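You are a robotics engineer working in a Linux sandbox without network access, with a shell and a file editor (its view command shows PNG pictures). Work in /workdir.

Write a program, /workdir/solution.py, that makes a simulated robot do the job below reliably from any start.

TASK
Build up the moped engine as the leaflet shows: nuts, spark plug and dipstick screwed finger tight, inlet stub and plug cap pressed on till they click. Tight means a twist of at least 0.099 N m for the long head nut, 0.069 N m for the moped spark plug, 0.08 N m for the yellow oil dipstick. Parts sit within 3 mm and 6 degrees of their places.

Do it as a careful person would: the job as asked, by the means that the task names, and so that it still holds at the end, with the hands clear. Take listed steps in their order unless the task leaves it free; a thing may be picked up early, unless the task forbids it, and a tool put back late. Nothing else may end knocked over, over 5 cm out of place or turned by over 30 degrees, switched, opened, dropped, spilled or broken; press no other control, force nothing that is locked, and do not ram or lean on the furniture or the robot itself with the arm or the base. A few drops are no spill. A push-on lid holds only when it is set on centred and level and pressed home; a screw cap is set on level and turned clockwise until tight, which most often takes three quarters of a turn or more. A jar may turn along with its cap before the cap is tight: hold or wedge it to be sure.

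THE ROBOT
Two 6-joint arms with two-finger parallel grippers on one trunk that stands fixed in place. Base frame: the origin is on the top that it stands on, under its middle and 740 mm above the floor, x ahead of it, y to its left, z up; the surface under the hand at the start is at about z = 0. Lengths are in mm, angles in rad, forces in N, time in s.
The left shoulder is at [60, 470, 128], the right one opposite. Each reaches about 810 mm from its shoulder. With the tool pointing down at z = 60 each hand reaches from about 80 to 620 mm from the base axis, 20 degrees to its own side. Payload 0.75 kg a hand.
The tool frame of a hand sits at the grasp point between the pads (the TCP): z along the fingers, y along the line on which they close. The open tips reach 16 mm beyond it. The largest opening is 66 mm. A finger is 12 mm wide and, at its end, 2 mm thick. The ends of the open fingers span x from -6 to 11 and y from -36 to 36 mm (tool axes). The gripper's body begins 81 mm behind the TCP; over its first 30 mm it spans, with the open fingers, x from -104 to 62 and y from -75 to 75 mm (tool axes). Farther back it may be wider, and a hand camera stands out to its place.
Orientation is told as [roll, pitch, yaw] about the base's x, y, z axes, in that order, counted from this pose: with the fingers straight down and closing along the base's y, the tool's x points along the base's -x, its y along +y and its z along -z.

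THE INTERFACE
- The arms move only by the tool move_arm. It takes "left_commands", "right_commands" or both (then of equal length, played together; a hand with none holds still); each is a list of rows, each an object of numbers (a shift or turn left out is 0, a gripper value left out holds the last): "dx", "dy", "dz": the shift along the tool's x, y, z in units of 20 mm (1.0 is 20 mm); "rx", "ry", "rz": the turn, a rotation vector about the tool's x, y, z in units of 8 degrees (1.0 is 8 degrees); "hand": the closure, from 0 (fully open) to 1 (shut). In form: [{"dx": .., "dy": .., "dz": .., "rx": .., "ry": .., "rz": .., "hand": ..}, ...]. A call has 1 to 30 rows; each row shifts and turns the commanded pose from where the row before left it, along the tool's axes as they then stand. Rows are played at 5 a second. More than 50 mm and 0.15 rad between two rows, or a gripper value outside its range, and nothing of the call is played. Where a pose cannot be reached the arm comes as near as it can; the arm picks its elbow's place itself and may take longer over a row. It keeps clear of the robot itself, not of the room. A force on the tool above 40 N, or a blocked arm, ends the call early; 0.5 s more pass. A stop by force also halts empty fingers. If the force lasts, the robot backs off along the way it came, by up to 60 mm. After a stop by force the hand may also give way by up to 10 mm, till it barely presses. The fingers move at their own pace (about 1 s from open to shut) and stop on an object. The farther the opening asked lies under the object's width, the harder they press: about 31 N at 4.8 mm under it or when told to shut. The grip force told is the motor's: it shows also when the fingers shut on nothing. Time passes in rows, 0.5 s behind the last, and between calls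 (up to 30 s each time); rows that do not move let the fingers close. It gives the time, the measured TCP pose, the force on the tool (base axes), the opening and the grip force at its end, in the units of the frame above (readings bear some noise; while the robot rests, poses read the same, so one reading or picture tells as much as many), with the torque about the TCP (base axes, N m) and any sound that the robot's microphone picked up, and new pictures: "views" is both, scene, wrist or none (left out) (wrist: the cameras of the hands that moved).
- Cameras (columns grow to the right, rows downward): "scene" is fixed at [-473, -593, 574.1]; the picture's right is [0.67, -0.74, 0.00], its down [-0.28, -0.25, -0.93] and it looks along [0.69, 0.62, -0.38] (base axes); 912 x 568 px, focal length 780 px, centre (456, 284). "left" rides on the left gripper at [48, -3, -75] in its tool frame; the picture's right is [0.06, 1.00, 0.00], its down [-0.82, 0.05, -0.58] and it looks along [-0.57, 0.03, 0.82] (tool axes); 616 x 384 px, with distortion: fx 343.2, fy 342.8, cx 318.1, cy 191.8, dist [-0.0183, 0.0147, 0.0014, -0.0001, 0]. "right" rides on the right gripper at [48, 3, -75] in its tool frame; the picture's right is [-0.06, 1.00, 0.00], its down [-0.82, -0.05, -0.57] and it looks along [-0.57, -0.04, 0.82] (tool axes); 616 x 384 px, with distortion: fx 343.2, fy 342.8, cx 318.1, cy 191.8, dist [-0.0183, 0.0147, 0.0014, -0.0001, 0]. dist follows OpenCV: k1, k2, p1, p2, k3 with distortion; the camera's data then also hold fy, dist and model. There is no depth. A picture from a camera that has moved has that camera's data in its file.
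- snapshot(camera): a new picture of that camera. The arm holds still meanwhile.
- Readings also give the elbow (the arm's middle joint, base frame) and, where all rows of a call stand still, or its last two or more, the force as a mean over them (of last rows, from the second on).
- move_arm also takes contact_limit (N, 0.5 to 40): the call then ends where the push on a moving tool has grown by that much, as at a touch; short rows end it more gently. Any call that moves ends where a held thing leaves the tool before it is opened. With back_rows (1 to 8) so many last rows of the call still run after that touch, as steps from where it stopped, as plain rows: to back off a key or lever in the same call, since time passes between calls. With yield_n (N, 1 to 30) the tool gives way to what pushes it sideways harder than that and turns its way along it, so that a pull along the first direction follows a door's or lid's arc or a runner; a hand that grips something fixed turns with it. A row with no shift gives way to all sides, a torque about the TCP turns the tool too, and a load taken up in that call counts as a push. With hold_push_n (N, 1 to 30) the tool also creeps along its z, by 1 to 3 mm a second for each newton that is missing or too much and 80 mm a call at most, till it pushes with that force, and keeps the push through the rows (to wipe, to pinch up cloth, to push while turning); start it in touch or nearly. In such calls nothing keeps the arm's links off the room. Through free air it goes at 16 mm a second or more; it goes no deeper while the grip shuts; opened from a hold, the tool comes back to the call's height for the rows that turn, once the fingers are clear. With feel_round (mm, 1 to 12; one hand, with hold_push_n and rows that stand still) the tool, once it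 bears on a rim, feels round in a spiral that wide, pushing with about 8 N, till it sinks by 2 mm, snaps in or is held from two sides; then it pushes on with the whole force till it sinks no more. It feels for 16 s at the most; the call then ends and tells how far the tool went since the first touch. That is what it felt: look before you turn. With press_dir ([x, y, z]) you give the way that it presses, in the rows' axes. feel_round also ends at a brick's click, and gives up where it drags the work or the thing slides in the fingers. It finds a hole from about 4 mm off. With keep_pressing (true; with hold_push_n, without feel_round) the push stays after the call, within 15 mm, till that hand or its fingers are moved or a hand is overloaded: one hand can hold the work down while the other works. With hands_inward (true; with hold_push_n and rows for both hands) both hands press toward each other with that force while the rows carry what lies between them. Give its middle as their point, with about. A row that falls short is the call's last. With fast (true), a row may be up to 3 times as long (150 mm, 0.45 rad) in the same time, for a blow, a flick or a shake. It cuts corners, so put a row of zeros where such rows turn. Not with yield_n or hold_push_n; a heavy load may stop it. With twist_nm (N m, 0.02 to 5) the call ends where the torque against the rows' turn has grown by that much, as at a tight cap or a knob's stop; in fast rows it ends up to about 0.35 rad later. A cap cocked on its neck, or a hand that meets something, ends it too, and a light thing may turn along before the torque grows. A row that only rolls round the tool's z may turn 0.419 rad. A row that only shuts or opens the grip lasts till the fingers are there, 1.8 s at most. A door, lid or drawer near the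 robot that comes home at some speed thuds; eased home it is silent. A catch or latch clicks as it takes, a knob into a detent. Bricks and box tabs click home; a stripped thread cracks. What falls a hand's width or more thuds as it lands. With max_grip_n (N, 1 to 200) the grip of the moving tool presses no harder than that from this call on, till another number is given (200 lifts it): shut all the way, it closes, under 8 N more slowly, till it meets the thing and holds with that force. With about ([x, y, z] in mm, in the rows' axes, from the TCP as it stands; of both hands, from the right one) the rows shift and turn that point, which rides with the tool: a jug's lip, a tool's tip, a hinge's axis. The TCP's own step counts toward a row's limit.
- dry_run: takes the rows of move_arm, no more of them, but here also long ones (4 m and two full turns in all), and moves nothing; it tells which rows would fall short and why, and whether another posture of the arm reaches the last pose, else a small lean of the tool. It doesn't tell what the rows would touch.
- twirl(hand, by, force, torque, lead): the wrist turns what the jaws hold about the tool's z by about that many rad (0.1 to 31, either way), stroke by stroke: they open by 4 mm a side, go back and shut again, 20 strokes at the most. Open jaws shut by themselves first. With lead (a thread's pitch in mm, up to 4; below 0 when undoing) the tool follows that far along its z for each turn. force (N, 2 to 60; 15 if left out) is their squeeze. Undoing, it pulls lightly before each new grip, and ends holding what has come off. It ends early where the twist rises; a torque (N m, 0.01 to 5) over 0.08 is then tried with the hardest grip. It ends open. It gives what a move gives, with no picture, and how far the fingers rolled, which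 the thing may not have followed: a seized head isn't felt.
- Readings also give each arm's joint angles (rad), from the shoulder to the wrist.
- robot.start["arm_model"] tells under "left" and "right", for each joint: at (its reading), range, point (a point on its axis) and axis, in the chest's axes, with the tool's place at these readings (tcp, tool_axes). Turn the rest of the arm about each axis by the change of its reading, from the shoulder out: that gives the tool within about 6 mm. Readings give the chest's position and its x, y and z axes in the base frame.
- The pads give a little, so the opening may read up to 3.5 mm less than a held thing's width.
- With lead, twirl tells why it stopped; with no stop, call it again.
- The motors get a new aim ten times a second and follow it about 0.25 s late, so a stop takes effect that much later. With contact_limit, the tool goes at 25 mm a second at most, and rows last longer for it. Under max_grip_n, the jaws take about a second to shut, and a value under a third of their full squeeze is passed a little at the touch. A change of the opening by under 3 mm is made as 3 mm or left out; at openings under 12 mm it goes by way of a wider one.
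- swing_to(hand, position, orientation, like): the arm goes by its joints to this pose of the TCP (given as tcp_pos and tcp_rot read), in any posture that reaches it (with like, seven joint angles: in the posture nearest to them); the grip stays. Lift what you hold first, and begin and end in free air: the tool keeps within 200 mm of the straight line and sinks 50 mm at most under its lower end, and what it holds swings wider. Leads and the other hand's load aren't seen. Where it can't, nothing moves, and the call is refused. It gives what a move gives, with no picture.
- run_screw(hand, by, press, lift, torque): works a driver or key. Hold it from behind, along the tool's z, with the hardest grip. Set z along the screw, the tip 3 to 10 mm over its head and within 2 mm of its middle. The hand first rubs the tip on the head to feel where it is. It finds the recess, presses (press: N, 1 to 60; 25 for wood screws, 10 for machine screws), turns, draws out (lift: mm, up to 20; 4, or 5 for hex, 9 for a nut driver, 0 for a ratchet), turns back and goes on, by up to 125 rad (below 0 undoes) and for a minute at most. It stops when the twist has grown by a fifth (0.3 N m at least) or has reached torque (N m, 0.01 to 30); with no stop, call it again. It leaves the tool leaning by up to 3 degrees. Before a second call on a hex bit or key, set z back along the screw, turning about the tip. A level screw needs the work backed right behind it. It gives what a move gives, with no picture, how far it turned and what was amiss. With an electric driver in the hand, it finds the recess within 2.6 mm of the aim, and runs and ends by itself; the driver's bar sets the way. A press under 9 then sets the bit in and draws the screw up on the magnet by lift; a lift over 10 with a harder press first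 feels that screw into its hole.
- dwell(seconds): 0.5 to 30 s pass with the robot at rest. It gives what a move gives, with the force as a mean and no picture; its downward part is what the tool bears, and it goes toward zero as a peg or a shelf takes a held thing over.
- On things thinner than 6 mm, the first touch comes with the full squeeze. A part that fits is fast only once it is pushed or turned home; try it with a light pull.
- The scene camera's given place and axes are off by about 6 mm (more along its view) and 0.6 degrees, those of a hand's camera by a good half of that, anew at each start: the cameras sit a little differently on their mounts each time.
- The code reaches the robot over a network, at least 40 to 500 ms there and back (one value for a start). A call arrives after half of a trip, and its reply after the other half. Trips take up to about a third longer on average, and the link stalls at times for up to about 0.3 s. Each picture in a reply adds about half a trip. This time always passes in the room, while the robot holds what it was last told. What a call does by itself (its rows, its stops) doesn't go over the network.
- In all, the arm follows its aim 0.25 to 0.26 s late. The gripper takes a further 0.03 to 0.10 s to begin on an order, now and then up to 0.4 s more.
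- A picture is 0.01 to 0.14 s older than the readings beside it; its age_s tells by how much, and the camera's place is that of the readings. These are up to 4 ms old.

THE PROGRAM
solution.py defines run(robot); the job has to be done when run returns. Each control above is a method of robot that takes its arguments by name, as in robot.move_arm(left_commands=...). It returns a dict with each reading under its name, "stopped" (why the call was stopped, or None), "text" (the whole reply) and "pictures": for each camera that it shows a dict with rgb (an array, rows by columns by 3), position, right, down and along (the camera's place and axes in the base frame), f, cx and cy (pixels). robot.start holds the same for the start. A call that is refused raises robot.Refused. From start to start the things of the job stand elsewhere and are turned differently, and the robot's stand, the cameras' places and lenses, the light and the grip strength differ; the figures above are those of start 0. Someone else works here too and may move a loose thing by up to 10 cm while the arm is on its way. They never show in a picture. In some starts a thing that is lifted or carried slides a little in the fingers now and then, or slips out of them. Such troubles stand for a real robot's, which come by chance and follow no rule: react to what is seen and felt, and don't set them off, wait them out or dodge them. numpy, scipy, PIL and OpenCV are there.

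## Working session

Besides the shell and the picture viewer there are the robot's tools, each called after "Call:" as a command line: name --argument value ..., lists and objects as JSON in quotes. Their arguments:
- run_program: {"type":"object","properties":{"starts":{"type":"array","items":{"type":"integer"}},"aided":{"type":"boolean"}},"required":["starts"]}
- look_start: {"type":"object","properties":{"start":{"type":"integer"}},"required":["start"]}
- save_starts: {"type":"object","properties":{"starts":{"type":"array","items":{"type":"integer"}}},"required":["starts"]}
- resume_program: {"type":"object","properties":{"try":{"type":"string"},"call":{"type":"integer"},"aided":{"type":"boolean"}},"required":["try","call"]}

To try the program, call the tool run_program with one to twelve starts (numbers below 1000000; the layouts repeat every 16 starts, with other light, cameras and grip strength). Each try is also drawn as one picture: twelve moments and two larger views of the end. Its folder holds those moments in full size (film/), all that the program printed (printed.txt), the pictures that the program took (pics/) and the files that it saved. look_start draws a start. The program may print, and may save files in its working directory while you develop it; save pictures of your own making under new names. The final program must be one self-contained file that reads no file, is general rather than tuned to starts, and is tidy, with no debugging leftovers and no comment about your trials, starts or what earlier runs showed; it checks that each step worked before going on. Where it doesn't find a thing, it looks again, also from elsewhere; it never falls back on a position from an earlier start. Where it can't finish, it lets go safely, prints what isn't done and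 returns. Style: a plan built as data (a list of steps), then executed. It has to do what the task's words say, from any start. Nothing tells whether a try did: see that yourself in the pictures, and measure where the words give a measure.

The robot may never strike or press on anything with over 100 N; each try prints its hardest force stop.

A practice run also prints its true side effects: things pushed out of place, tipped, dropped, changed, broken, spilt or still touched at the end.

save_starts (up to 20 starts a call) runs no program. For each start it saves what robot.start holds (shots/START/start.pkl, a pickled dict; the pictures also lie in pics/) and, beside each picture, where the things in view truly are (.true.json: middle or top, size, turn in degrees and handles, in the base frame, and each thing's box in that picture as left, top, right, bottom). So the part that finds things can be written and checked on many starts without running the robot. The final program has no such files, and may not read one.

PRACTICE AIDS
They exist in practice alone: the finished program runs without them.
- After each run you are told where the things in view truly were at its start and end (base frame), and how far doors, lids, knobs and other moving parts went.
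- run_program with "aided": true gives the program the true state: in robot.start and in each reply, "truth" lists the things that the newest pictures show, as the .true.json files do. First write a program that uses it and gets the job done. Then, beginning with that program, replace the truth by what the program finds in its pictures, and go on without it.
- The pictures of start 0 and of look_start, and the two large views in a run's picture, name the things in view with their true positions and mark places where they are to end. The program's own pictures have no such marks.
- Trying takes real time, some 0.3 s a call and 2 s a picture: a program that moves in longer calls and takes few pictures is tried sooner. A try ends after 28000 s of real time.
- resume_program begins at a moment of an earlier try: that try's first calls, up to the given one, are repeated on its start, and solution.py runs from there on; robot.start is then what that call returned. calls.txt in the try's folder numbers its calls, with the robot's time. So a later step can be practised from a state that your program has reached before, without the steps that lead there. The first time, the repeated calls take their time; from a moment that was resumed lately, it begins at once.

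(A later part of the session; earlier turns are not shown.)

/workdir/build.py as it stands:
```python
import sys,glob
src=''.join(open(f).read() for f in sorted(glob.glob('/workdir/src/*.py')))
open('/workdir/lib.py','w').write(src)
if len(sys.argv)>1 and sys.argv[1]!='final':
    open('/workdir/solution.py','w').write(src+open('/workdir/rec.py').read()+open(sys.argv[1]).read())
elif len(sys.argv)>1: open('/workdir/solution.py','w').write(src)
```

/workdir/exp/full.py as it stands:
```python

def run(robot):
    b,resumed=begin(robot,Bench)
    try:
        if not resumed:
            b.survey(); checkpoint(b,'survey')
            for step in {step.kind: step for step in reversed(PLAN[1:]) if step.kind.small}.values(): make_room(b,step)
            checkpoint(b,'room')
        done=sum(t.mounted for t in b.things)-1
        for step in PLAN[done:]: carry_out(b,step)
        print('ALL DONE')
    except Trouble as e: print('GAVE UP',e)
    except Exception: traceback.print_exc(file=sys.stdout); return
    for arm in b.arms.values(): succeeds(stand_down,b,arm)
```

```bash
cd /workdir && python3 build.py exp/full.py && wc -l solution.py src/* && ls runs | tail -20; cat RESUME 2>/dev/null
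```

```text
  2320 solution.py
   146 src/10_geom.py
   103 src/15_shape.py
   176 src/20_view.py
   293 src/30_arm.py
    86 src/40_calib.py
    87 src/50_parts.py
   221 src/55_find.py
   111 src/60_room.py
   113 src/65_grips.py
    30 src/68_plan.py
   123 src/70_choice.py
   174 src/75_bench.py
   201 src/80_hands.py
   216 src/85_mount.py
    79 src/90_run.py
  4479 total
029_start7
030_start4
031_start7
032_start0
032_start1
032_start2
032_start3
032_start4
032_start5
032_start6
032_start7
033_start0
033_start1
033_start2
033_start3
033_start4
033_start5
033_start6
033_start7
034_start7
/workdir/runs/025_start1/ck/461.pkl
```

```bash
cd /workdir && cat exp/full.py rec.py && cat src/90_run.py
```

```text
def run(robot):
    b,resumed=begin(robot,Bench)
    try:
        if not resumed:
            b.survey(); checkpoint(b,'survey')
            for step in {step.kind: step for step in reversed(PLAN[1:]) if step.kind.small}.values(): make_room(b,step)
            checkpoint(b,'room')
        done=sum(t.mounted for t in b.things)-1
        for step in PLAN[done:]: carry_out(b,step)
        print('ALL DONE')
    except Trouble as e: print('GAVE UP',e)
    except Exception: traceback.print_exc(file=sys.stdout); return
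    for arm in b.arms.values(): succeeds(stand_down,b,arm)


# ---- development only
import pickle, time, traceback, os, sys
np.set_printoptions(suppress=True,linewidth=200,precision=2)
class Rec:
    def __init__(s,robot,n=0):
        s.r=robot; s.start=robot.start; s.Refused=robot.Refused; s.last=robot.start; s.n=n; s.f=open('log.txt','w'); s.small=open('log.pkl','wb')
    def __getattr__(s,name):
        def f(**kw):
            s.n+=1
            r=getattr(s.r,name)(**kw); s.last=r
            if name!='dry_run': pickle.dump((s.n,name,kw,{k:v for k,v in r.items() if k!='pictures'}),s.small); s.small.flush()
            if name=='dry_run':
                if 'short' in r['text']: print('  # dry',s.n,r['text'][:200],file=s.f,flush=True)
                return r
            if name=='snapshot': print(s.n,name,kw,file=s.f,flush=True); return r
            std=('clock','left_','right_','chest','left joints','right joints')
            extra=[l for l in r['text'].split('\n') if l.strip() and not l.startswith(std)]
            h='left' if 'left_commands' in kw or kw.get('hand')=='left' or kw.get('camera')=='left' else 'right'
            opts={k:v for k,v in kw.items() if not k.endswith('commands') and k not in('position','orientation')}
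            print(s.n,r['clock'],name,h,len(kw.get(h+'_commands',())),opts,r[h+'_tcp_pos'],r[h+'_ft_force'],r[h+'_wrist_torque'],r[h+'_gripper_width'],r[h+'_gripper_force'],r['stopped'] or '',*extra,file=s.f,flush=True)
            return r
        return f
REC=None
def note(*a):
    if REC: print('  #',*a,file=REC.f,flush=True)
def shared():
    d={'K'+k.name:k for k in globals().values() if isinstance(k,Kind)}
    for k,h in HOLDS.items():
        for i,w in enumerate([h.top,*h.waists]): d[f'W{k.name}{i}']=w
    d.update({'S'+k.name:k.shape for k in list(d.values()) if isinstance(k,Kind)})
    d.update({f'P{i}':p for i,p in enumerate(PLAN)})
    d['robot']=REC
    return d
def dump(obj,path):
    ids={id(v):k for k,v in shared().items() if v is not None}
    class P(pickle.Pickler):
        def persistent_id(s,o): return ids.get(id(o))
        def reducer_override(s,o):
            if isinstance(o,type) and o.__module__==Arm.__module__ and o.__name__ in globals(): return eval,("__import__('builtins')._G['%s']"%o.__name__,)
            return NotImplemented
    with open(path,'wb') as f: P(f).dump(obj)
def undump(path):
    import builtins; builtins._G=globals(); d=shared()
    class U(pickle.Unpickler):
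        def persistent_load(s,k): return d.get(k)
    return U(open(path,'rb')).load()
def checkpoint(bench,tag):
    os.makedirs('ck',exist_ok=True); dump(bench,f'ck/{REC.n}.pkl'); note('checkpoint',REC.n,tag)
    with open('ck/list.txt','a') as f: print(REC.n,tag,file=f)
def overlay(view,items,centre,half,size=240,text=''):
    uv=view.project(centre); sc=size/2/max(half*view.f/max(view.depth(centre),20),25)
    M=np.array([[sc,0,size/2-sc*uv[0]],[0,sc,size/2-sc*uv[1]]]); im=(255*(cv2.warpAffine(view.rgb,M,(size,size),flags=cv2.INTER_CUBIC)/255.)**.7).astype(np.uint8)
    for shape,T,screens,col in items:
        for p in Edges(shape,T,view,screens).uv[::2]@M[:,:2].T+M[:,2]: cv2.circle(im,(int(p[0]*16),int(p[1]*16)),6,col,-1,cv2.LINE_AA,4)
    im=im[::-1,::-1].copy(); cv2.putText(im,text,(2,12),0,.42,(0,255,0)); return im
_fit,_find,_busy,_count=fit,find,[0],[0]
def shot(shape,T,views,screens,text,extra=None):
    os.makedirs('dbg',exist_ok=True); _count[0]+=1
    pts=apply(T,shape.points); c=(pts.min(0)+pts.max(0))/2; half=np.ptp(shape.points,axis=0).max()*0.62+6
    ims=[overlay(v,[(shape,T,screens,(255,0,255))],c,half,text=f'{REC.n} {text}' if i==0 else '') for i,v in enumerate(views[-3:])]
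    if ims: cv2.imwrite(f'dbg/{REC.n:04d}_{_count[0]:03d}.jpg',np.hstack(ims)[:,:,::-1])
    if extra and os.path.exists('/workdir/KEEP'): dump(extra,f'dbg/{REC.n:04d}_{_count[0]:03d}.pkl')
def fit(shape,T,views,spread,reach=4.0,screens=(),axes=np.eye(3),pivot=None):
    r=_fit(shape,T,views,spread,reach,screens,axes,pivot)
    who=sys._getframe(1).f_code.co_name
    if REC and not _busy[0] and who not in('find_leaflet','<genexpr>','<listcomp>','__init__'):
        p=pose(shape.middle if pivot is None else pivot); d=gap(T@p,r[0]@p)
        note('fit',who,'moved',d[:3].round(1),(d[3:]/DEG).round(1),f'q{r[1]:.2f} n{r[2]:.0f}'); shot(shape,r[0],views,screens,f'{who} {r[1]:.2f}',(shape,T,views,spread,reach,screens,axes,pivot))
    return r
def find(*a,**k):
    _busy[0]+=1
    try: return _find(*a,**k)
    finally: _busy[0]-=1
if 'refit_held' in globals():
    _refit_held=refit_held
    def refit_held(arm,*a,**k):
        before=arm.held; _busy[0]+=1
        try: q=_refit_held(arm,*a,**k)
        finally: _busy[0]-=1
        p=pose(arm.grip.at); d=gap(before@p,arm.held@p); e=gap(inv(arm.grip.T)@p,arm.held@p); v=arm.view.in_hand()
        note('held moved',d[:3].round(1),(d[3:]/DEG).round(1),'off plan',e[:3].round(1),(e[3:]/DEG).round(1),f'q{q:.2f}'); shot(arm.load.kind.shape,arm.held,[v],(),f'held {q:.2f}',(arm.load.kind.shape,before,[v]))
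        return q
    _witness=witness; _differs=differs; _seen=[]
    def differs(arm,held,*a):
        if sys._getframe(1).f_code.co_name=='witness': L=sys._getframe(1).f_locals; _seen.append((held,L['merit'],L['tool'],L['views'],L['screens'],arm.held))
        return _differs(arm,held,*a)
    def witness(b,arm):
        g0=arm.grasped; _busy[0]+=1; _seen.clear()
        try: _witness(b,arm)
        finally: _busy[0]-=1
        if not _seen: note('witness NOTHING'); return
        held,q,tool,got,scr,before=_seen[0]
        p=pose(arm.grip.at); e=gap(inv(arm.grip.T)@p,held@p); d=gap(before@p,held@p)
        note('witness',[int(norm(v.eye-arm.load.middle)) for v in got],'sees',d[:3].round(1),(d[3:]/DEG).round(1),'off plan',e[:3].round(1),(e[3:]/DEG).round(1),f'q{q:.2f}','ADOPTED'*(arm.grasped is not g0))
        shot(arm.load.kind.shape,tool@held,got,scr,f'witness {q:.2f}',(arm.load.kind.shape,tool@before,got,scr))
def wrapfn(name,after):
    f=globals()[name]
    def g(*a,**k):
        try: r=f(*a,**k)
        except Trouble as e:
            note(name,'TROUBLE',e); raise
        after(r,*a,**k); return r
    globals()[name]=g
def _where(arm,seat): return apply(inv(seat),arm.load.T[:3,3]).round(1)
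if 'sits' in globals():
    wrapfn('bring',lambda r,b,step,part: checkpoint(b,'brought '+step.kind.name))
    wrapfn('enter',lambda r,b,arm,step,seat: note('entered',_where(arm,seat)-Z*step.entry))
    def _sat(r,b,step,part):
        seat=part.seat if part.seat is not None else b.engine.T@step.seat
        note('sits',r,apply(inv(seat),part.T[:3,3]).round(1),part.lost)
    wrapfn('sits',_sat)
    _max_fit=[]
    def _done(r,b,step): print(f'{step.kind.name.split()[-1]}@{REC.n}',end=' '); checkpoint(b,'mounted '+step.kind.name)
    wrapfn('carry_out',_done)
    _sight=Bench.sight
    def sight(b,part,views,radius=None,floors=()):
        before=part.middle; r=_sight(b,part,views,radius,floors)
        note('sight',part.kind.name,len(views),radius,r,before.round(),'->',part.middle.round(1),'axis',part.T[:3,2].round(2))
        if views: shot(part.kind.shape,part.T,best_views(part.middle,views,())[::-1] or views,screens_of(b.others(part)),f'sight {r}')
        return r
    Bench.sight=sight
    _inspect=Bench.inspect
    def inspect(b,arm,thing,*a,**k):
        b.last_views=v=_inspect(b,arm,thing,*a,**k); return v
    Bench.inspect=inspect
    wrapfn('sits',lambda r,b,step,part: shot(part.kind.shape,part.T,b.last_views,screens_of(b.others(part)),f'sits {r}'))
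    _pick_for=pick_for
    def pick_for(b,part,final,shapes=()):
        t=time.time(); p=_pick_for(b,part,final,shapes)
        note('pick',part.kind.name,part.middle.round(),p and (round(p[0],1),p[1].hand,'z',p[2].waist.z,'d',p[2].depth,'open',p[3],'tilt',round(angle_between((p[4]@p[2].T)[:3,2],-Z)/DEG)),f'{time.time()-t:.1f}s'); return p
    _print=print
    def print(*a,**k):
        if REC and 'file' not in k and a and str(a[0]).startswith('Trouble'): note(*a); a=(f'[{REC.n}]',*a)
        _print(*a,**k)
def begin(robot,make):
    """the bench, fresh or from the checkpoint named in /workdir/RESUME"""
    global REC
    if robot.start['clock']>0.5:
        path=open('/workdir/RESUME').read().strip(); REC=Rec(robot,int(os.path.basename(path)[:-4])); bench=undump(path)
        for t in bench.things:
            for k,v in (('lost',False),('seat',None),('picked',t.T),('fitter',None),('guided',False),('misses',[]),('fast',False)): t.__dict__.setdefault(k,v)
        for a in bench.arms.values():
            a.read(robot.start); a.__dict__.setdefault('heard',''); a.__dict__.setdefault('span',a.width)
        return bench,True
    REC=Rec(robot); return make(REC),False


# ------------------------------------------------------------------ the job

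ATTEMPTS = 7


def back_off(bench, step, part):
    """After a trouble: gets the hands into free air. A small part that is not on its guide is put down."""
    seat = bench.engine.T @ step.seat
    if part.lost and part.seat is None and norm((part.middle - seat[:3, 3])[:2]) < 60:
        part.seat, part.fitter = seat, bench.nearest_arm(seat[:3, 3])
    for arm in sorted(bench.arms.values(), key=lambda arm: bool(arm.load)):
        if arm.load and part.guided:
            leave(arm, step)
        elif arm.load:
            if part.seat is not None:
                arm.go(shift(z=max(step.entry + HOVER - height_over(part.seat, arm), 0)) @ arm.tool, free=False)
                part.seat = None
            bench.retire(arm.other)
            arm.look()
            check_hold(bench, arm, closely=True)
            if part.kind.small:
                park(bench, arm)
        else:
            if arm.opening == 0:
                arm.set_fingers(arm.width + 10)
            if bench.space(arm).clearance(arm.tool, carried(arm)) < 8:
                arm.go(arm.tool @ shift(z=-STANDOFF), free=False)


def succeeds(action, *arguments):
    try:
        action(*arguments)
    except Trouble as trouble:
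        print(f"Trouble: {trouble}.")
        return False
    return True


def make_room(bench, step):
    """Sets aside those parts for a step that the earlier steps would box in."""
    final, built = final_grips(bench, step), [(s.kind.shape, bench.engine.T @ s.seat) for s in PLAN[:PLAN.index(step)]]
    for part, _ in product([thing for thing in bench.things if thing.kind is step.kind], range(3)):
        now, later = pick_for(bench, part, final), pick_for(bench, part, final, built)
        if now and (not later or later[0] < now[0] - 1.4) and not succeeds(lambda: park(bench, fetch(bench, part, final))):
            succeeds(back_off, bench, step, part)


def carry_out(bench, step):
    """Works at a step until it is done, or has failed too often."""
    part = choose_part(bench, step)
    for _ in range(ATTEMPTS):
        unseen = part.lost and part.seat is not None
        if not unseen and not succeeds(mount, bench, step, part):
            succeeds(back_off, bench, step, part)
        in_hand = any(arm.load for arm in bench.arms.values())
        if part.seat is not None and not in_hand and succeeds(check_mounted, bench, step, part):
            return
    raise Trouble(f"the {step.kind.name} could not be mounted")


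def stand_down(bench, arm):
    """Puts down what the hand still holds, and takes the hand away."""
    if arm.load:
        park(bench, arm)
    bench.retire(arm)


def run(robot):
    bench, left = Bench(robot), list(PLAN)
    if succeeds(bench.survey) or succeeds(bench.survey, 25):
        for step in {step.kind: step for step in reversed(PLAN[1:]) if step.kind.small}.values():
            make_room(bench, step)
        while left and succeeds(carry_out, bench, left[0]):
            left.pop(0)
    for arm in bench.arms.values():
        succeeds(stand_down, bench, arm)
    print("Not done: " + ", ".join(step.kind.name for step in left) + "." if left else "The engine is built up.")
```

Call:
run_program --starts '[8,9,10,11,12,13,14,15]'

```text
start 8: the program ran to its end; ended at 1223 s after 487 calls; force stops 0; side effects: none; picture: runs/035_start8/film.png
truly, at the start (base frame, mm): green base gasket middle [232.0, 424.0, 25.0], turned -71.0 degrees; cylinder barrel middle [209.0, 246.0, 35.0], turned 122.0 degrees; copper head gasket middle [336.0, 459.0, 25.0], turned -71.0 degrees; cylinder head middle [367.0, 277.0, 18.0], turned -96.0 degrees; thick head washer middle [225.0, -152.0, 22.0], turned -90.0 degrees; thick head washer middle [225.0, -192.0, 22.0], turned -90.0 degrees; thick head washer middle [225.0, -232.0, 22.0], turned -90.0 degrees; thick head washer middle [225.0, -272.0, 22.0], turned -90.0 degrees; reed valve block middle [387.0, 41.0, 23.0], turned -62.0 degrees; long head nut middle [405.0, -15.0, 7.0], turned -118.0 degrees; long head nut middle [263.0, -234.0, 19.0], turned -100.0 degrees; long head nut middle [44.0, -222.0, 7.0], turned 144.0 degrees; long head nut middle [456.0, -385.0, 7.0], turned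 36.0 degrees; black inlet stub middle [170.0, -207.0, 16.0], turned 175.0 degrees; yellow oil dipstick middle [393.0, -65.0, 14.0], turned -172.0 degrees; moped spark plug middle [381.0, -240.0, 64.0], turned -90.0 degrees
truly, at the end (base frame, mm): green base gasket middle [199.0, 161.0, 6.0], turned 165.0 degrees; cylinder barrel middle [209.0, 246.0, 35.0], turned 122.0 degrees; copper head gasket middle [336.0, 459.0, 25.0], turned -71.0 degrees; cylinder head middle [367.0, 277.0, 18.0], turned -96.0 degrees; thick head washer middle [225.0, -152.0, 22.0], turned -90.0 degrees; thick head washer middle [225.0, -192.0, 22.0], turned -90.0 degrees; thick head washer middle [225.0, -232.0, 22.0], turned -90.0 degrees; thick head washer middle [225.0, -272.0, 22.0], turned -90.0 degrees; reed valve block middle [295.0, 21.0, 89.0], turned -90.0 degrees; long head nut middle [140.0, 36.0, 7.0], turned -179.0 degrees; long head nut middle [263.0, -234.0, 19.0], turned -100.0 degrees; long head nut middle [44.0, -222.0, 7.0], turned 144.0 degrees; long head nut middle [456.0, -385.0, 7.0], turned 36.0 degrees; black inlet stub middle [295.0, 21.0, 112.0], turned -150.0 degrees; yellow oil dipstick middle [295.0, -41.0, 100.0], turned 43.0 degrees; moped spark plug middle [381.0, -240.0, 64.0], turned -90.0 degrees
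block@95 stub@142 [156] Trouble: the fingers missed the dipstick.
[168] Trouble: the left arm was stopped in row 3 (left hand): the arm was blocked (forearm on something outside); the commanded pose is now the measured one.
dipstick@300 [344] Trouble: the green base gasket does not go in.
[352] Trouble: the green base gasket cannot be brought to its seat.
[359] Trouble: the green base gasket cannot be brought to its seat.
[388] Trouble: the green base gasket slipped out of the fingers.
[451] Trouble: the green base gasket is not to be found.
[477] Trouble: the green base gasket does not sit on its seat.
[481] Trouble: no hand can get at the green base gasket.
[485] Trouble: no hand can get at the green base gasket.
GAVE UP the green base gasket could not be mounted

start 9: the program ran to its end; ended at 636 s after 268 calls; force stops 0; side effects: none; picture: runs/035_start9/film.png
truly, at the start (base frame, mm): green base gasket middle [304.0, 525.0, 25.0], turned -97.0 degrees; cylinder barrel middle [70.0, 163.0, 35.0], turned -14.0 degrees; copper head gasket middle [414.0, 512.0, 25.0], turned -97.0 degrees; cylinder head middle [324.0, 382.0, 18.0], turned -100.0 degrees; thick head washer middle [225.0, -52.0, 22.0], turned -90.0 degrees; thick head washer middle [225.0, -92.0, 22.0], turned -90.0 degrees; thick head washer middle [225.0, -132.0, 22.0], turned -90.0 degrees; thick head washer middle [225.0, -172.0, 22.0], turned -90.0 degrees; reed valve block middle [190.0, 92.0, 19.0], turned 172.0 degrees; long head nut middle [329.0, -42.0, 19.0], turned 51.0 degrees; long head nut middle [101.0, -134.0, 7.0], turned 19.0 degrees; long head nut middle [343.0, 7.0, 7.0], turned -86.0 degrees; long head nut middle [382.0, -16.0, 12.0],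 turned 96.0 degrees; black inlet stub middle [167.0, -62.0, 16.0], turned 127.0 degrees; yellow oil dipstick middle [464.0, -193.0, 14.0], turned 39.0 degrees; moped spark plug middle [381.0, -140.0, 64.0], turned -90.0 degrees
truly, at the end (base frame, mm): green base gasket middle [304.0, 525.0, 25.0], turned -97.0 degrees; cylinder barrel middle [70.0, 163.0, 35.0], turned -14.0 degrees; copper head gasket middle [414.0, 512.0, 25.0], turned -97.0 degrees; cylinder head middle [324.0, 382.0, 18.0], turned -100.0 degrees; thick head washer middle [225.0, -52.0, 22.0], turned -90.0 degrees; thick head washer middle [225.0, -92.0, 22.0], turned -90.0 degrees; thick head washer middle [225.0, -132.0, 22.0], turned -90.0 degrees; thick head washer middle [225.0, -172.0, 22.0], turned -90.0 degrees; reed valve block middle [134.0, 59.0, 19.0], turned 140.0 degrees; long head nut middle [329.0, -42.0, 19.0], turned 51.0 degrees; long head nut middle [101.0, -134.0, 7.0], turned 19.0 degrees; long head nut middle [343.0, 7.0, 7.0], turned -86.0 degrees; long head nut middle [382.0, -16.0, 12.0], turned 96.0 degrees; black inlet stub middle [167.0, -62.0, 16.0], turned 127.0 degrees; yellow oil dipstick middle [464.0, -193.0, 14.0], turned 39.0 degrees; moped spark plug middle [381.0, -140.0, 64.0], turned -90.0 degrees
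[44] Trouble: the fingers missed the reed block.
[108] Trouble: the fingers missed the reed block.
[124] Trouble: the fingers missed the reed block.
[138] Trouble: the fingers missed the reed block.
[202] Trouble: the fingers missed the reed block.
[249] Trouble: the fingers missed the reed block.
[265] Trouble: the fingers missed the reed block.
GAVE UP the reed block could not be mounted

start 10: the program ran to its end; ended at 510 s after 174 calls; force stops 1, the hardest at 40 N; side effects: none; picture: runs/035_start10/film.png
truly, at the start (base frame, mm): green base gasket middle [323.0, 455.0, 25.0], turned -99.0 degrees; cylinder barrel middle [125.0, 165.0, 35.0], turned 146.0 degrees; copper head gasket middle [432.0, 438.0, 25.0], turned -99.0 degrees; cylinder head middle [279.0, 267.0, 18.0], turned -110.0 degrees; thick head washer middle [225.0, -152.0, 22.0], turned -90.0 degrees; thick head washer middle [225.0, -192.0, 22.0], turned -90.0 degrees; thick head washer middle [225.0, -232.0, 22.0], turned -90.0 degrees; thick head washer middle [225.0, -272.0, 22.0], turned -90.0 degrees; reed valve block middle [455.0, -338.0, 23.0], turned -53.0 degrees; long head nut middle [147.0, -6.0, 7.0], turned 144.0 degrees; long head nut middle [303.0, -122.0, 14.0], turned 93.0 degrees; long head nut middle [399.0, -98.0, 7.0], turned 46.0 degrees; long head nut middle [48.0, -68.0, 7.0], turned 2.0 degrees; black inlet stub middle [163.0, -85.0, 16.0], turned -145.0 degrees; yellow oil dipstick middle [326.0, -293.0, 26.0], turned 46.0 degrees; moped spark plug middle [381.0, -240.0, 64.0], turned -90.0 degrees
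truly, at the end (base frame, mm): green base gasket middle [323.0, 455.0, 25.0], turned -99.0 degrees; cylinder barrel middle [125.0, 165.0, 35.0], turned 146.0 degrees; copper head gasket middle [432.0, 438.0, 25.0], turned -99.0 degrees; cylinder head middle [279.0, 267.0, 18.0], turned -110.0 degrees; thick head washer middle [225.0, -152.0, 22.0], turned -90.0 degrees; thick head washer middle [225.0, -192.0, 22.0], turned -90.0 degrees; thick head washer middle [225.0, -232.0, 22.0], turned -90.0 degrees; thick head washer middle [225.0, -272.0, 22.0], turned -90.0 degrees; reed valve block middle [295.0, 21.0, 89.0], turned 90.0 degrees; long head nut middle [147.0, -6.0, 7.0], turned 144.0 degrees; long head nut middle [303.0, -122.0, 14.0], turned 92.0 degrees; long head nut middle [399.0, -98.0, 7.0], turned 46.0 degrees; long head nut middle [48.0, -68.0, 7.0], turned 2.0 degrees; black inlet stub middle [295.0, 21.0, 112.0], turned 48.0 degrees; yellow oil dipstick middle [295.0, -41.0, 105.0], turned -146.0 degrees; moped spark plug middle [381.0, -240.0, 64.0], turned -90.0 degrees
block@67 stub@116 [167] Trouble: the left arm was stopped in row 2 (left hand): the force on the tool passed its limit at 40 N (the readings are from after the stop); the commanded pose is now the measured one.
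Traceback (most recent call last):
  File "solution.py", line 2316, in run
    for step in PLAN[done:]: carry_out(b,step)
                             ~~~~~~~~~^^^^^^^^
  File "solution.py", line 2260, in g
    try: r=f(*a,**k)
           ~^^^^^^^^
  File "solution.py", line 2138, in carry_out
    if part.seat is not None and not in_hand and succeeds(check_mounted, bench, step, part):
                                                 ~~~~~~~~^^^^^^^^^^^^^^^^^^^^^^^^^^^^^^^^^^
  File "solution.py", line 2114, in succeeds
    action(*arguments)
    ~~~~~~^^^^^^^^^^^^
  File "solution.py", line 2053, in check_mounted
    if not sits(bench, step, part):
           ~~~~^^^^^^^^^^^^^^^^^^^
  File "solution.py", line 2260, in g
    try: r=f(*a,**k)
           ~^^^^^^^^
  File "solution.py", line 2260, in g
    try: r=f(*a,**k)
           ~^^^^^^^^
  File "solution.py", line 2038, in sits
    tilts = (0.22, 0.45) if kind.height < 4 else (0.27,) * kind.small
                                                 ~~~~~~~~^~~~~~~~~~~~
TypeError: can't multiply sequence by non-int of type 'numpy.bool'

start 11: the program ran to its end; ended at 3191 s after 1495 calls; force stops 0; side effects: none; picture: runs/035_start11/film.png
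truly, at the start (base frame, mm): green base gasket middle [293.0, 399.0, 25.0], turned -83.0 degrees; cylinder barrel middle [149.0, 62.0, 35.0], turned -174.0 degrees; copper head gasket middle [402.0, 412.0, 25.0], turned -83.0 degrees; cylinder head middle [356.0, 255.0, 18.0], turned 82.0 degrees; thick head washer middle [230.0, -148.0, 22.0], turned -88.0 degrees; thick head washer middle [231.0, -188.0, 22.0], turned -88.0 degrees; thick head washer middle [232.0, -228.0, 22.0], turned -88.0 degrees; thick head washer middle [233.0, -268.0, 22.0], turned -88.0 degrees; reed valve block middle [382.0, -75.0, 23.0], turned -173.0 degrees; long head nut middle [120.0, -124.0, 7.0], turned -134.0 degrees; long head nut middle [173.0, -37.0, 7.0], turned -1.0 degrees; long head nut middle [522.0, -351.0, 7.0], turned -65.0 degrees; long head nut middle [248.0, -375.0, 7.0], turned 134.0 degrees; black inlet stub middle [323.0, -235.0, 28.0], turned -139.0 degrees; yellow oil dipstick middle [476.0, -300.0, 14.0], turned -2.0 degrees; moped spark plug middle [388.0, -231.0, 64.0], turned -88.0 degrees
truly, at the end (base frame, mm): cylinder barrel middle [295.0, 115.0, 137.0], turned -90.0 degrees; cylinder head middle [295.0, 106.0, 191.0], turned 90.0 degrees; thick head washer middle [323.0, 76.0, 196.0], turned -114.0 degrees; thick head washer middle [324.0, 133.0, 196.0], turned -87.0 degrees; reed valve block middle [295.0, 21.0, 89.0], turned -90.0 degrees; long head nut middle [267.0, 77.0, 211.0], turned 179.0 degrees; long head nut middle [267.0, 133.0, 211.0], turned 1.0 degrees; long head nut middle [323.0, 77.0, 211.0], turned -16.0 degrees; long head nut middle [323.0, 133.0, 211.0], turned -58.0 degrees; black inlet stub middle [295.0, 21.0, 112.0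], turned -109.0 degrees; yellow oil dipstick middle [295.0, -41.0, 100.0], turned -103.0 degrees; moped spark plug middle [295.0, 106.0, 211.0], turned -11.0 degrees; red plug cap middle [295.0, 105.0, 246.0], turned -22.0 degrees; jet needle middle [375.0, -433.0, 44.0], turned -90.0 degrees; brass float middle [302.0, -445.0, 38.0], turned -90.0 degrees; float chamber lid middle [237.0, -492.0, 32.0], turned -90.0 degrees
block@67 [133] Trouble: the inlet stub is not fast.
stub@154 [198] Trouble: the dipstick is not where it was.
dipstick@330 gasket@360 barrel@391 gasket@419 head@443 washer@502 washer@568 washer@626 [671] Trouble: the washer sits askew in the fingers.
washer@719 nut@849 nut@992 nut@1176 nut@1295 plug@1420 cap@1493 ALL DONE

start 12: the program ran to its end; ended at 487 s after 174 calls; force stops 0; side effects: w reed is still touched; picture: runs/035_start12/film.png
truly, at the start (base frame, mm): green base gasket middle [222.0, 535.0, 25.0], turned -75.0 degrees; cylinder barrel middle [129.0, 268.0, 35.0], turned -124.0 degrees; copper head gasket middle [328.0, 562.0, 25.0], turned -75.0 degrees; cylinder head middle [305.0, 384.0, 18.0], turned -73.0 degrees; thick head washer middle [219.0, -45.0, 22.0], turned -90.0 degrees; thick head washer middle [219.0, -85.0, 22.0], turned -90.0 degrees; thick head washer middle [219.0, -125.0, 22.0], turned -90.0 degrees; thick head washer middle [219.0, -165.0, 22.0], turned -90.0 degrees; reed valve block middle [366.0, 3.0, 14.0], turned 84.0 degrees; long head nut middle [378.0, 259.0, 12.0], turned 0.0 degrees; long head nut middle [440.0, -173.0, 7.0], turned 106.0 degrees; long head nut middle [326.0, -127.0, 19.0], turned 149.0 degrees; long head nut middle [397.0, 206.0, 7.0],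 turned -58.0 degrees; black inlet stub middle [308.0, 11.0, 20.0], turned 100.0 degrees; yellow oil dipstick middle [134.0, -97.0, 14.0], turned -137.0 degrees; moped spark plug middle [375.0, -132.0, 64.0], turned -90.0 degrees
truly, at the end (base frame, mm): green base gasket middle [222.0, 535.0, 25.0], turned -75.0 degrees; cylinder barrel middle [129.0, 268.0, 35.0], turned -124.0 degrees; copper head gasket middle [328.0, 562.0, 25.0], turned -75.0 degrees; cylinder head middle [305.0, 384.0, 18.0], turned -73.0 degrees; thick head washer middle [219.0, -85.0, 22.0], turned -90.0 degrees; thick head washer middle [219.0, -125.0, 22.0], turned -90.0 degrees; thick head washer middle [219.0, -165.0, 22.0], turned -90.0 degrees; reed valve block middle [125.0, 86.0, 49.0], turned 114.0 degrees; long head nut middle [378.0, 259.0, 12.0], turned 0.0 degrees; long head nut middle [440.0, -173.0, 7.0], turned 106.0 degrees; long head nut middle [326.0, -127.0, 19.0], turned 149.0 degrees; long head nut middle [397.0, 206.0, 7.0], turned -58.0 degrees; black inlet stub middle [308.0, 11.0, 20.0], turned 100.0 degrees; yellow oil dipstick middle [134.0, -97.0, 14.0], turned -137.0 degrees; moped spark plug middle [375.0, -132.0, 64.0], turned -90.0 degrees; red plug cap middle [138.0, -1.0, 10.0], turned 54.0 degrees
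[117] Trouble: there is no room to put a part down.
[126] Trouble: there is no room to put a part down.
[126] Trouble: there is no room to put a part down.
[134] Trouble: there is no room to put a part down.
[134] Trouble: there is no room to put a part down.
[142] Trouble: there is no room to put a part down.
[142] Trouble: there is no room to put a part down.
[150] Trouble: there is no room to put a part down.
[150] Trouble: there is no room to put a part down.
[158] Trouble: there is no room to put a part down.
[158] Trouble: there is no room to put a part down.
[166] Trouble: there is no room to put a part down.
[166] Trouble: there is no room to put a part down.
[174] Trouble: there is no room to put a part down.
GAVE UP the reed block could not be mounted
[174] Trouble: there is no room to put a part down.

start 13: the program ran to its end; ended at 896 s after 357 calls; force stops 0; side effects: none; picture: runs/035_start13/film.png
truly, at the start (base frame, mm): green base gasket middle [220.0, 435.0, 25.0], turned -90.0 degrees; cylinder barrel middle [110.0, 302.0, 35.0], turned -118.0 degrees; copper head gasket middle [330.0, 436.0, 25.0], turned -90.0 degrees; cylinder head middle [258.0, 276.0, 18.0], turned 20.0 degrees; thick head washer middle [225.0, -152.0, 22.0], turned -90.0 degrees; thick head washer middle [225.0, -192.0, 22.0], turned -90.0 degrees; thick head washer middle [225.0, -232.0, 22.0], turned -90.0 degrees; thick head washer middle [225.0, -272.0, 22.0], turned -90.0 degrees; reed valve block middle [135.0, -54.0, 23.0], turned -178.0 degrees; long head nut middle [112.0, 133.0, 7.0], turned -11.0 degrees; long head nut middle [191.0, -105.0, 7.0], turned 4.0 degrees; long head nut middle [306.0, -164.0, 19.0], turned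 19.0 degrees; long head nut middle [59.0, -97.0, 7.0], turned 129.0 degrees; black inlet stub middle [315.0, -102.0, 16.0], turned 131.0 degrees; yellow oil dipstick middle [212.0, -329.0, 26.0], turned 133.0 degrees; moped spark plug middle [381.0, -240.0, 64.0], turned -90.0 degrees
truly, at the end (base frame, mm): green base gasket middle [141.0, -24.0, 1.0], turned 178.0 degrees; cylinder barrel middle [110.0, 302.0, 35.0], turned -118.0 degrees; copper head gasket middle [330.0, 436.0, 25.0], turned -90.0 degrees; cylinder head middle [258.0, 276.0, 18.0], turned 20.0 degrees; thick head washer middle [225.0, -152.0, 22.0], turned -90.0 degrees; thick head washer middle [225.0, -192.0, 22.0], turned -90.0 degrees; thick head washer middle [225.0, -232.0, 22.0], turned -90.0 degrees; thick head washer middle [225.0, -272.0, 22.0], turned -90.0 degrees; reed valve block middle [295.0, 21.0, 89.0], turned -90.0 degrees; long head nut middle [112.0, 133.0, 7.0], turned -11.0 degrees; long head nut middle [191.0, -105.0, 7.0], turned 4.0 degrees; long head nut middle [306.0, -164.0, 19.0], turned 18.0 degrees; long head nut middle [59.0, -97.0, 7.0], turned 129.0 degrees; black inlet stub middle [295.0, 21.0, 112.0], turned -61.0 degrees; yellow oil dipstick middle [295.0, -41.0, 100.0], turned -41.0 degrees; moped spark plug middle [381.0, -240.0, 64.0], turned -90.0 degrees
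block@68 stub@116 dipstick@263 [293] Trouble: the green base gasket does not go in.
[302] Trouble: the green base gasket cannot be brought to its seat.
[310] Trouble: the green base gasket cannot be brought to its seat.
[318] Trouble: the green base gasket cannot be brought to its seat.
[326] Trouble: the green base gasket cannot be brought to its seat.
[334] Trouble: the green base gasket cannot be brought to its seat.
[342] Trouble: the green base gasket cannot be brought to its seat.
GAVE UP the green base gasket could not be mounted

start 14: the program ran to its end; ended at 1145 s after 446 calls; force stops 0; side effects: none; picture: runs/035_start14/film.png
truly, at the start (base frame, mm): green base gasket middle [257.0, 549.0, 25.0], turned -95.0 degrees; cylinder barrel middle [96.0, 252.0, 35.0], turned -79.0 degrees; copper head gasket middle [367.0, 540.0, 25.0], turned -95.0 degrees; cylinder head middle [261.0, 375.0, 18.0], turned -2.0 degrees; thick head washer middle [196.0, -26.0, 22.0], turned -88.0 degrees; thick head washer middle [198.0, -65.0, 22.0], turned -88.0 degrees; thick head washer middle [199.0, -105.0, 22.0], turned -88.0 degrees; thick head washer middle [201.0, -145.0, 22.0], turned -88.0 degrees; reed valve block middle [299.0, -241.0, 23.0], turned 93.0 degrees; long head nut middle [232.0, -127.0, 19.0], turned 92.0 degrees; long head nut middle [143.0, 88.0, 7.0], turned -26.0 degrees; long head nut middle [355.0, 130.0, 15.0], turned 54.0 degrees; long head nut middle [110.0, -280.0, 7.0], turned -41.0 degrees; black inlet stub middle [292.0, -67.0, 28.0], turned -52.0 degrees; yellow oil dipstick middle [360.0, 26.0, 22.0], turned -12.0 degrees; moped spark plug middle [356.0, -108.0, 64.0], turned -88.0 degrees
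truly, at the end (base frame, mm): green base gasket middle [113.0, -23.0, 1.0], turned 151.0 degrees; cylinder barrel middle [96.0, 252.0, 35.0], turned -79.0 degrees; copper head gasket middle [367.0, 540.0, 25.0], turned -95.0 degrees; cylinder head middle [261.0, 375.0, 18.0], turned -2.0 degrees; thick head washer middle [196.0, -26.0, 22.0], turned -88.0 degrees; thick head washer middle [198.0, -65.0, 22.0], turned -88.0 degrees; thick head washer middle [199.0, -105.0, 22.0], turned -88.0 degrees; thick head washer middle [201.0, -145.0, 22.0], turned -88.0 degrees; reed valve block middle [295.0, 121.0, 89.0], turned -90.0 degrees; long head nut middle [232.0, -127.0, 19.0], turned 93.0 degrees; long head nut middle [103.0, -95.0, 7.0], turned 174.0 degrees; long head nut middle [110.0, -280.0, 7.0], turned -41.0 degrees; black inlet stub middle [295.0, 121.0, 112.0], turned -18.0 degrees; yellow oil dipstick middle [295.0, 59.0, 100.0], turned -61.0 degrees; moped spark plug middle [356.0, -108.0, 64.0], turned -88.0 degrees; red plug cap middle [411.0, -63.0, 9.0], turned -47.0 degrees
[43] Trouble: the left hand finds no clear way.
[50] Trouble: the left hand finds no clear way.
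[50] Trouble: the left hand finds no clear way.
[57] Trouble: the left hand finds no clear way.
[57] Trouble: the left hand finds no clear way.
[64] Trouble: the left hand finds no clear way.
[64] Trouble: the left hand finds no clear way.
block@136 stub@225 dipstick@357 [382] Trouble: the green base gasket does not go in.
[390] Trouble: the green base gasket cannot be brought to its seat.
[397] Trouble: the green base gasket cannot be brought to its seat.
[404] Trouble: the green base gasket cannot be brought to its seat.
[411] Trouble: the green base gasket cannot be brought to its seat.
[418] Trouble: the green base gasket cannot be brought to its seat.
[425] Trouble: the green base gasket cannot be brought to its seat.
GAVE UP the green base gasket could not be mounted

start 15: the program ran to its end; ended at 944 s after 363 calls; force stops 0; side effects: none; picture: runs/035_start15/film.png
truly, at the start (base frame, mm): green base gasket middle [294.0, 490.0, 25.0], turned -104.0 degrees; cylinder barrel middle [212.0, 313.0, 35.0], turned 114.0 degrees; copper head gasket middle [401.0, 463.0, 25.0], turned -104.0 degrees; cylinder head middle [363.0, 325.0, 18.0], turned -93.0 degrees; thick head washer middle [225.0, -102.0, 22.0], turned -90.0 degrees; thick head washer middle [225.0, -142.0, 22.0], turned -90.0 degrees; thick head washer middle [225.0, -182.0, 22.0], turned -90.0 degrees; reed valve block middle [448.0, -265.0, 23.0], turned 170.0 degrees; long head nut middle [122.0, -29.0, 7.0], turned 168.0 degrees; long head nut middle [156.0, -91.0, 7.0], turned 47.0 degrees; long head nut middle [160.0, 70.0, 7.0], turned -144.0 degrees; long head nut middle [158.0, -372.0, 7.0], turned -102.0 degrees; black inlet stub middle [274.0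, -249.0, 28.0], turned -73.0 degrees; yellow oil dipstick middle [358.0, -26.0, 22.0], turned -93.0 degrees; moped spark plug middle [381.0, -190.0, 64.0], turned -90.0 degrees; red plug cap middle [168.0, -266.0, 10.0], turned 170.0 degrees
truly, at the end (base frame, mm): green base gasket middle [174.0, 3.0, 1.0], turned -179.0 degrees; cylinder barrel middle [212.0, 313.0, 35.0], turned 114.0 degrees; copper head gasket middle [401.0, 463.0, 25.0], turned -104.0 degrees; cylinder head middle [363.0, 325.0, 18.0], turned -93.0 degrees; thick head washer middle [225.0, -102.0, 22.0], turned -90.0 degrees; thick head washer middle [225.0, -142.0, 22.0], turned -90.0 degrees; thick head washer middle [225.0, -182.0, 22.0], turned -90.0 degrees; reed valve block middle [295.0, 71.0, 89.0], turned 90.0 degrees; long head nut middle [122.0, -29.0, 7.0], turned 168.0 degrees; long head nut middle [156.0, -91.0, 7.0], turned 47.0 degrees; long head nut middle [160.0, 70.0, 7.0], turned -144.0 degrees; long head nut middle [158.0, -372.0, 7.0], turned -102.0 degrees; black inlet stub middle [295.0, 71.0, 112.0], turned -135.0 degrees; yellow oil dipstick middle [295.0, 9.0, 100.0], turned -60.0 degrees; moped spark plug middle [381.0, -190.0, 64.0], turned -90.0 degrees; red plug cap middle [168.0, -266.0, 10.0], turned 170.0 degrees
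block@86 stub@170 dipstick@280 [306] Trouble: the green base gasket does not go in.
[314] Trouble: the green base gasket cannot be brought to its seat.
[321] Trouble: the green base gasket cannot be brought to its seat.
[328] Trouble: the green base gasket cannot be brought to its seat.
[335] Trouble: the green base gasket cannot be brought to its seat.
[342] Trouble: the green base gasket cannot be brought to its seat.
[349] Trouble: the green base gasket cannot be brought to its seat.
GAVE UP the green base gasket could not be mounted
```

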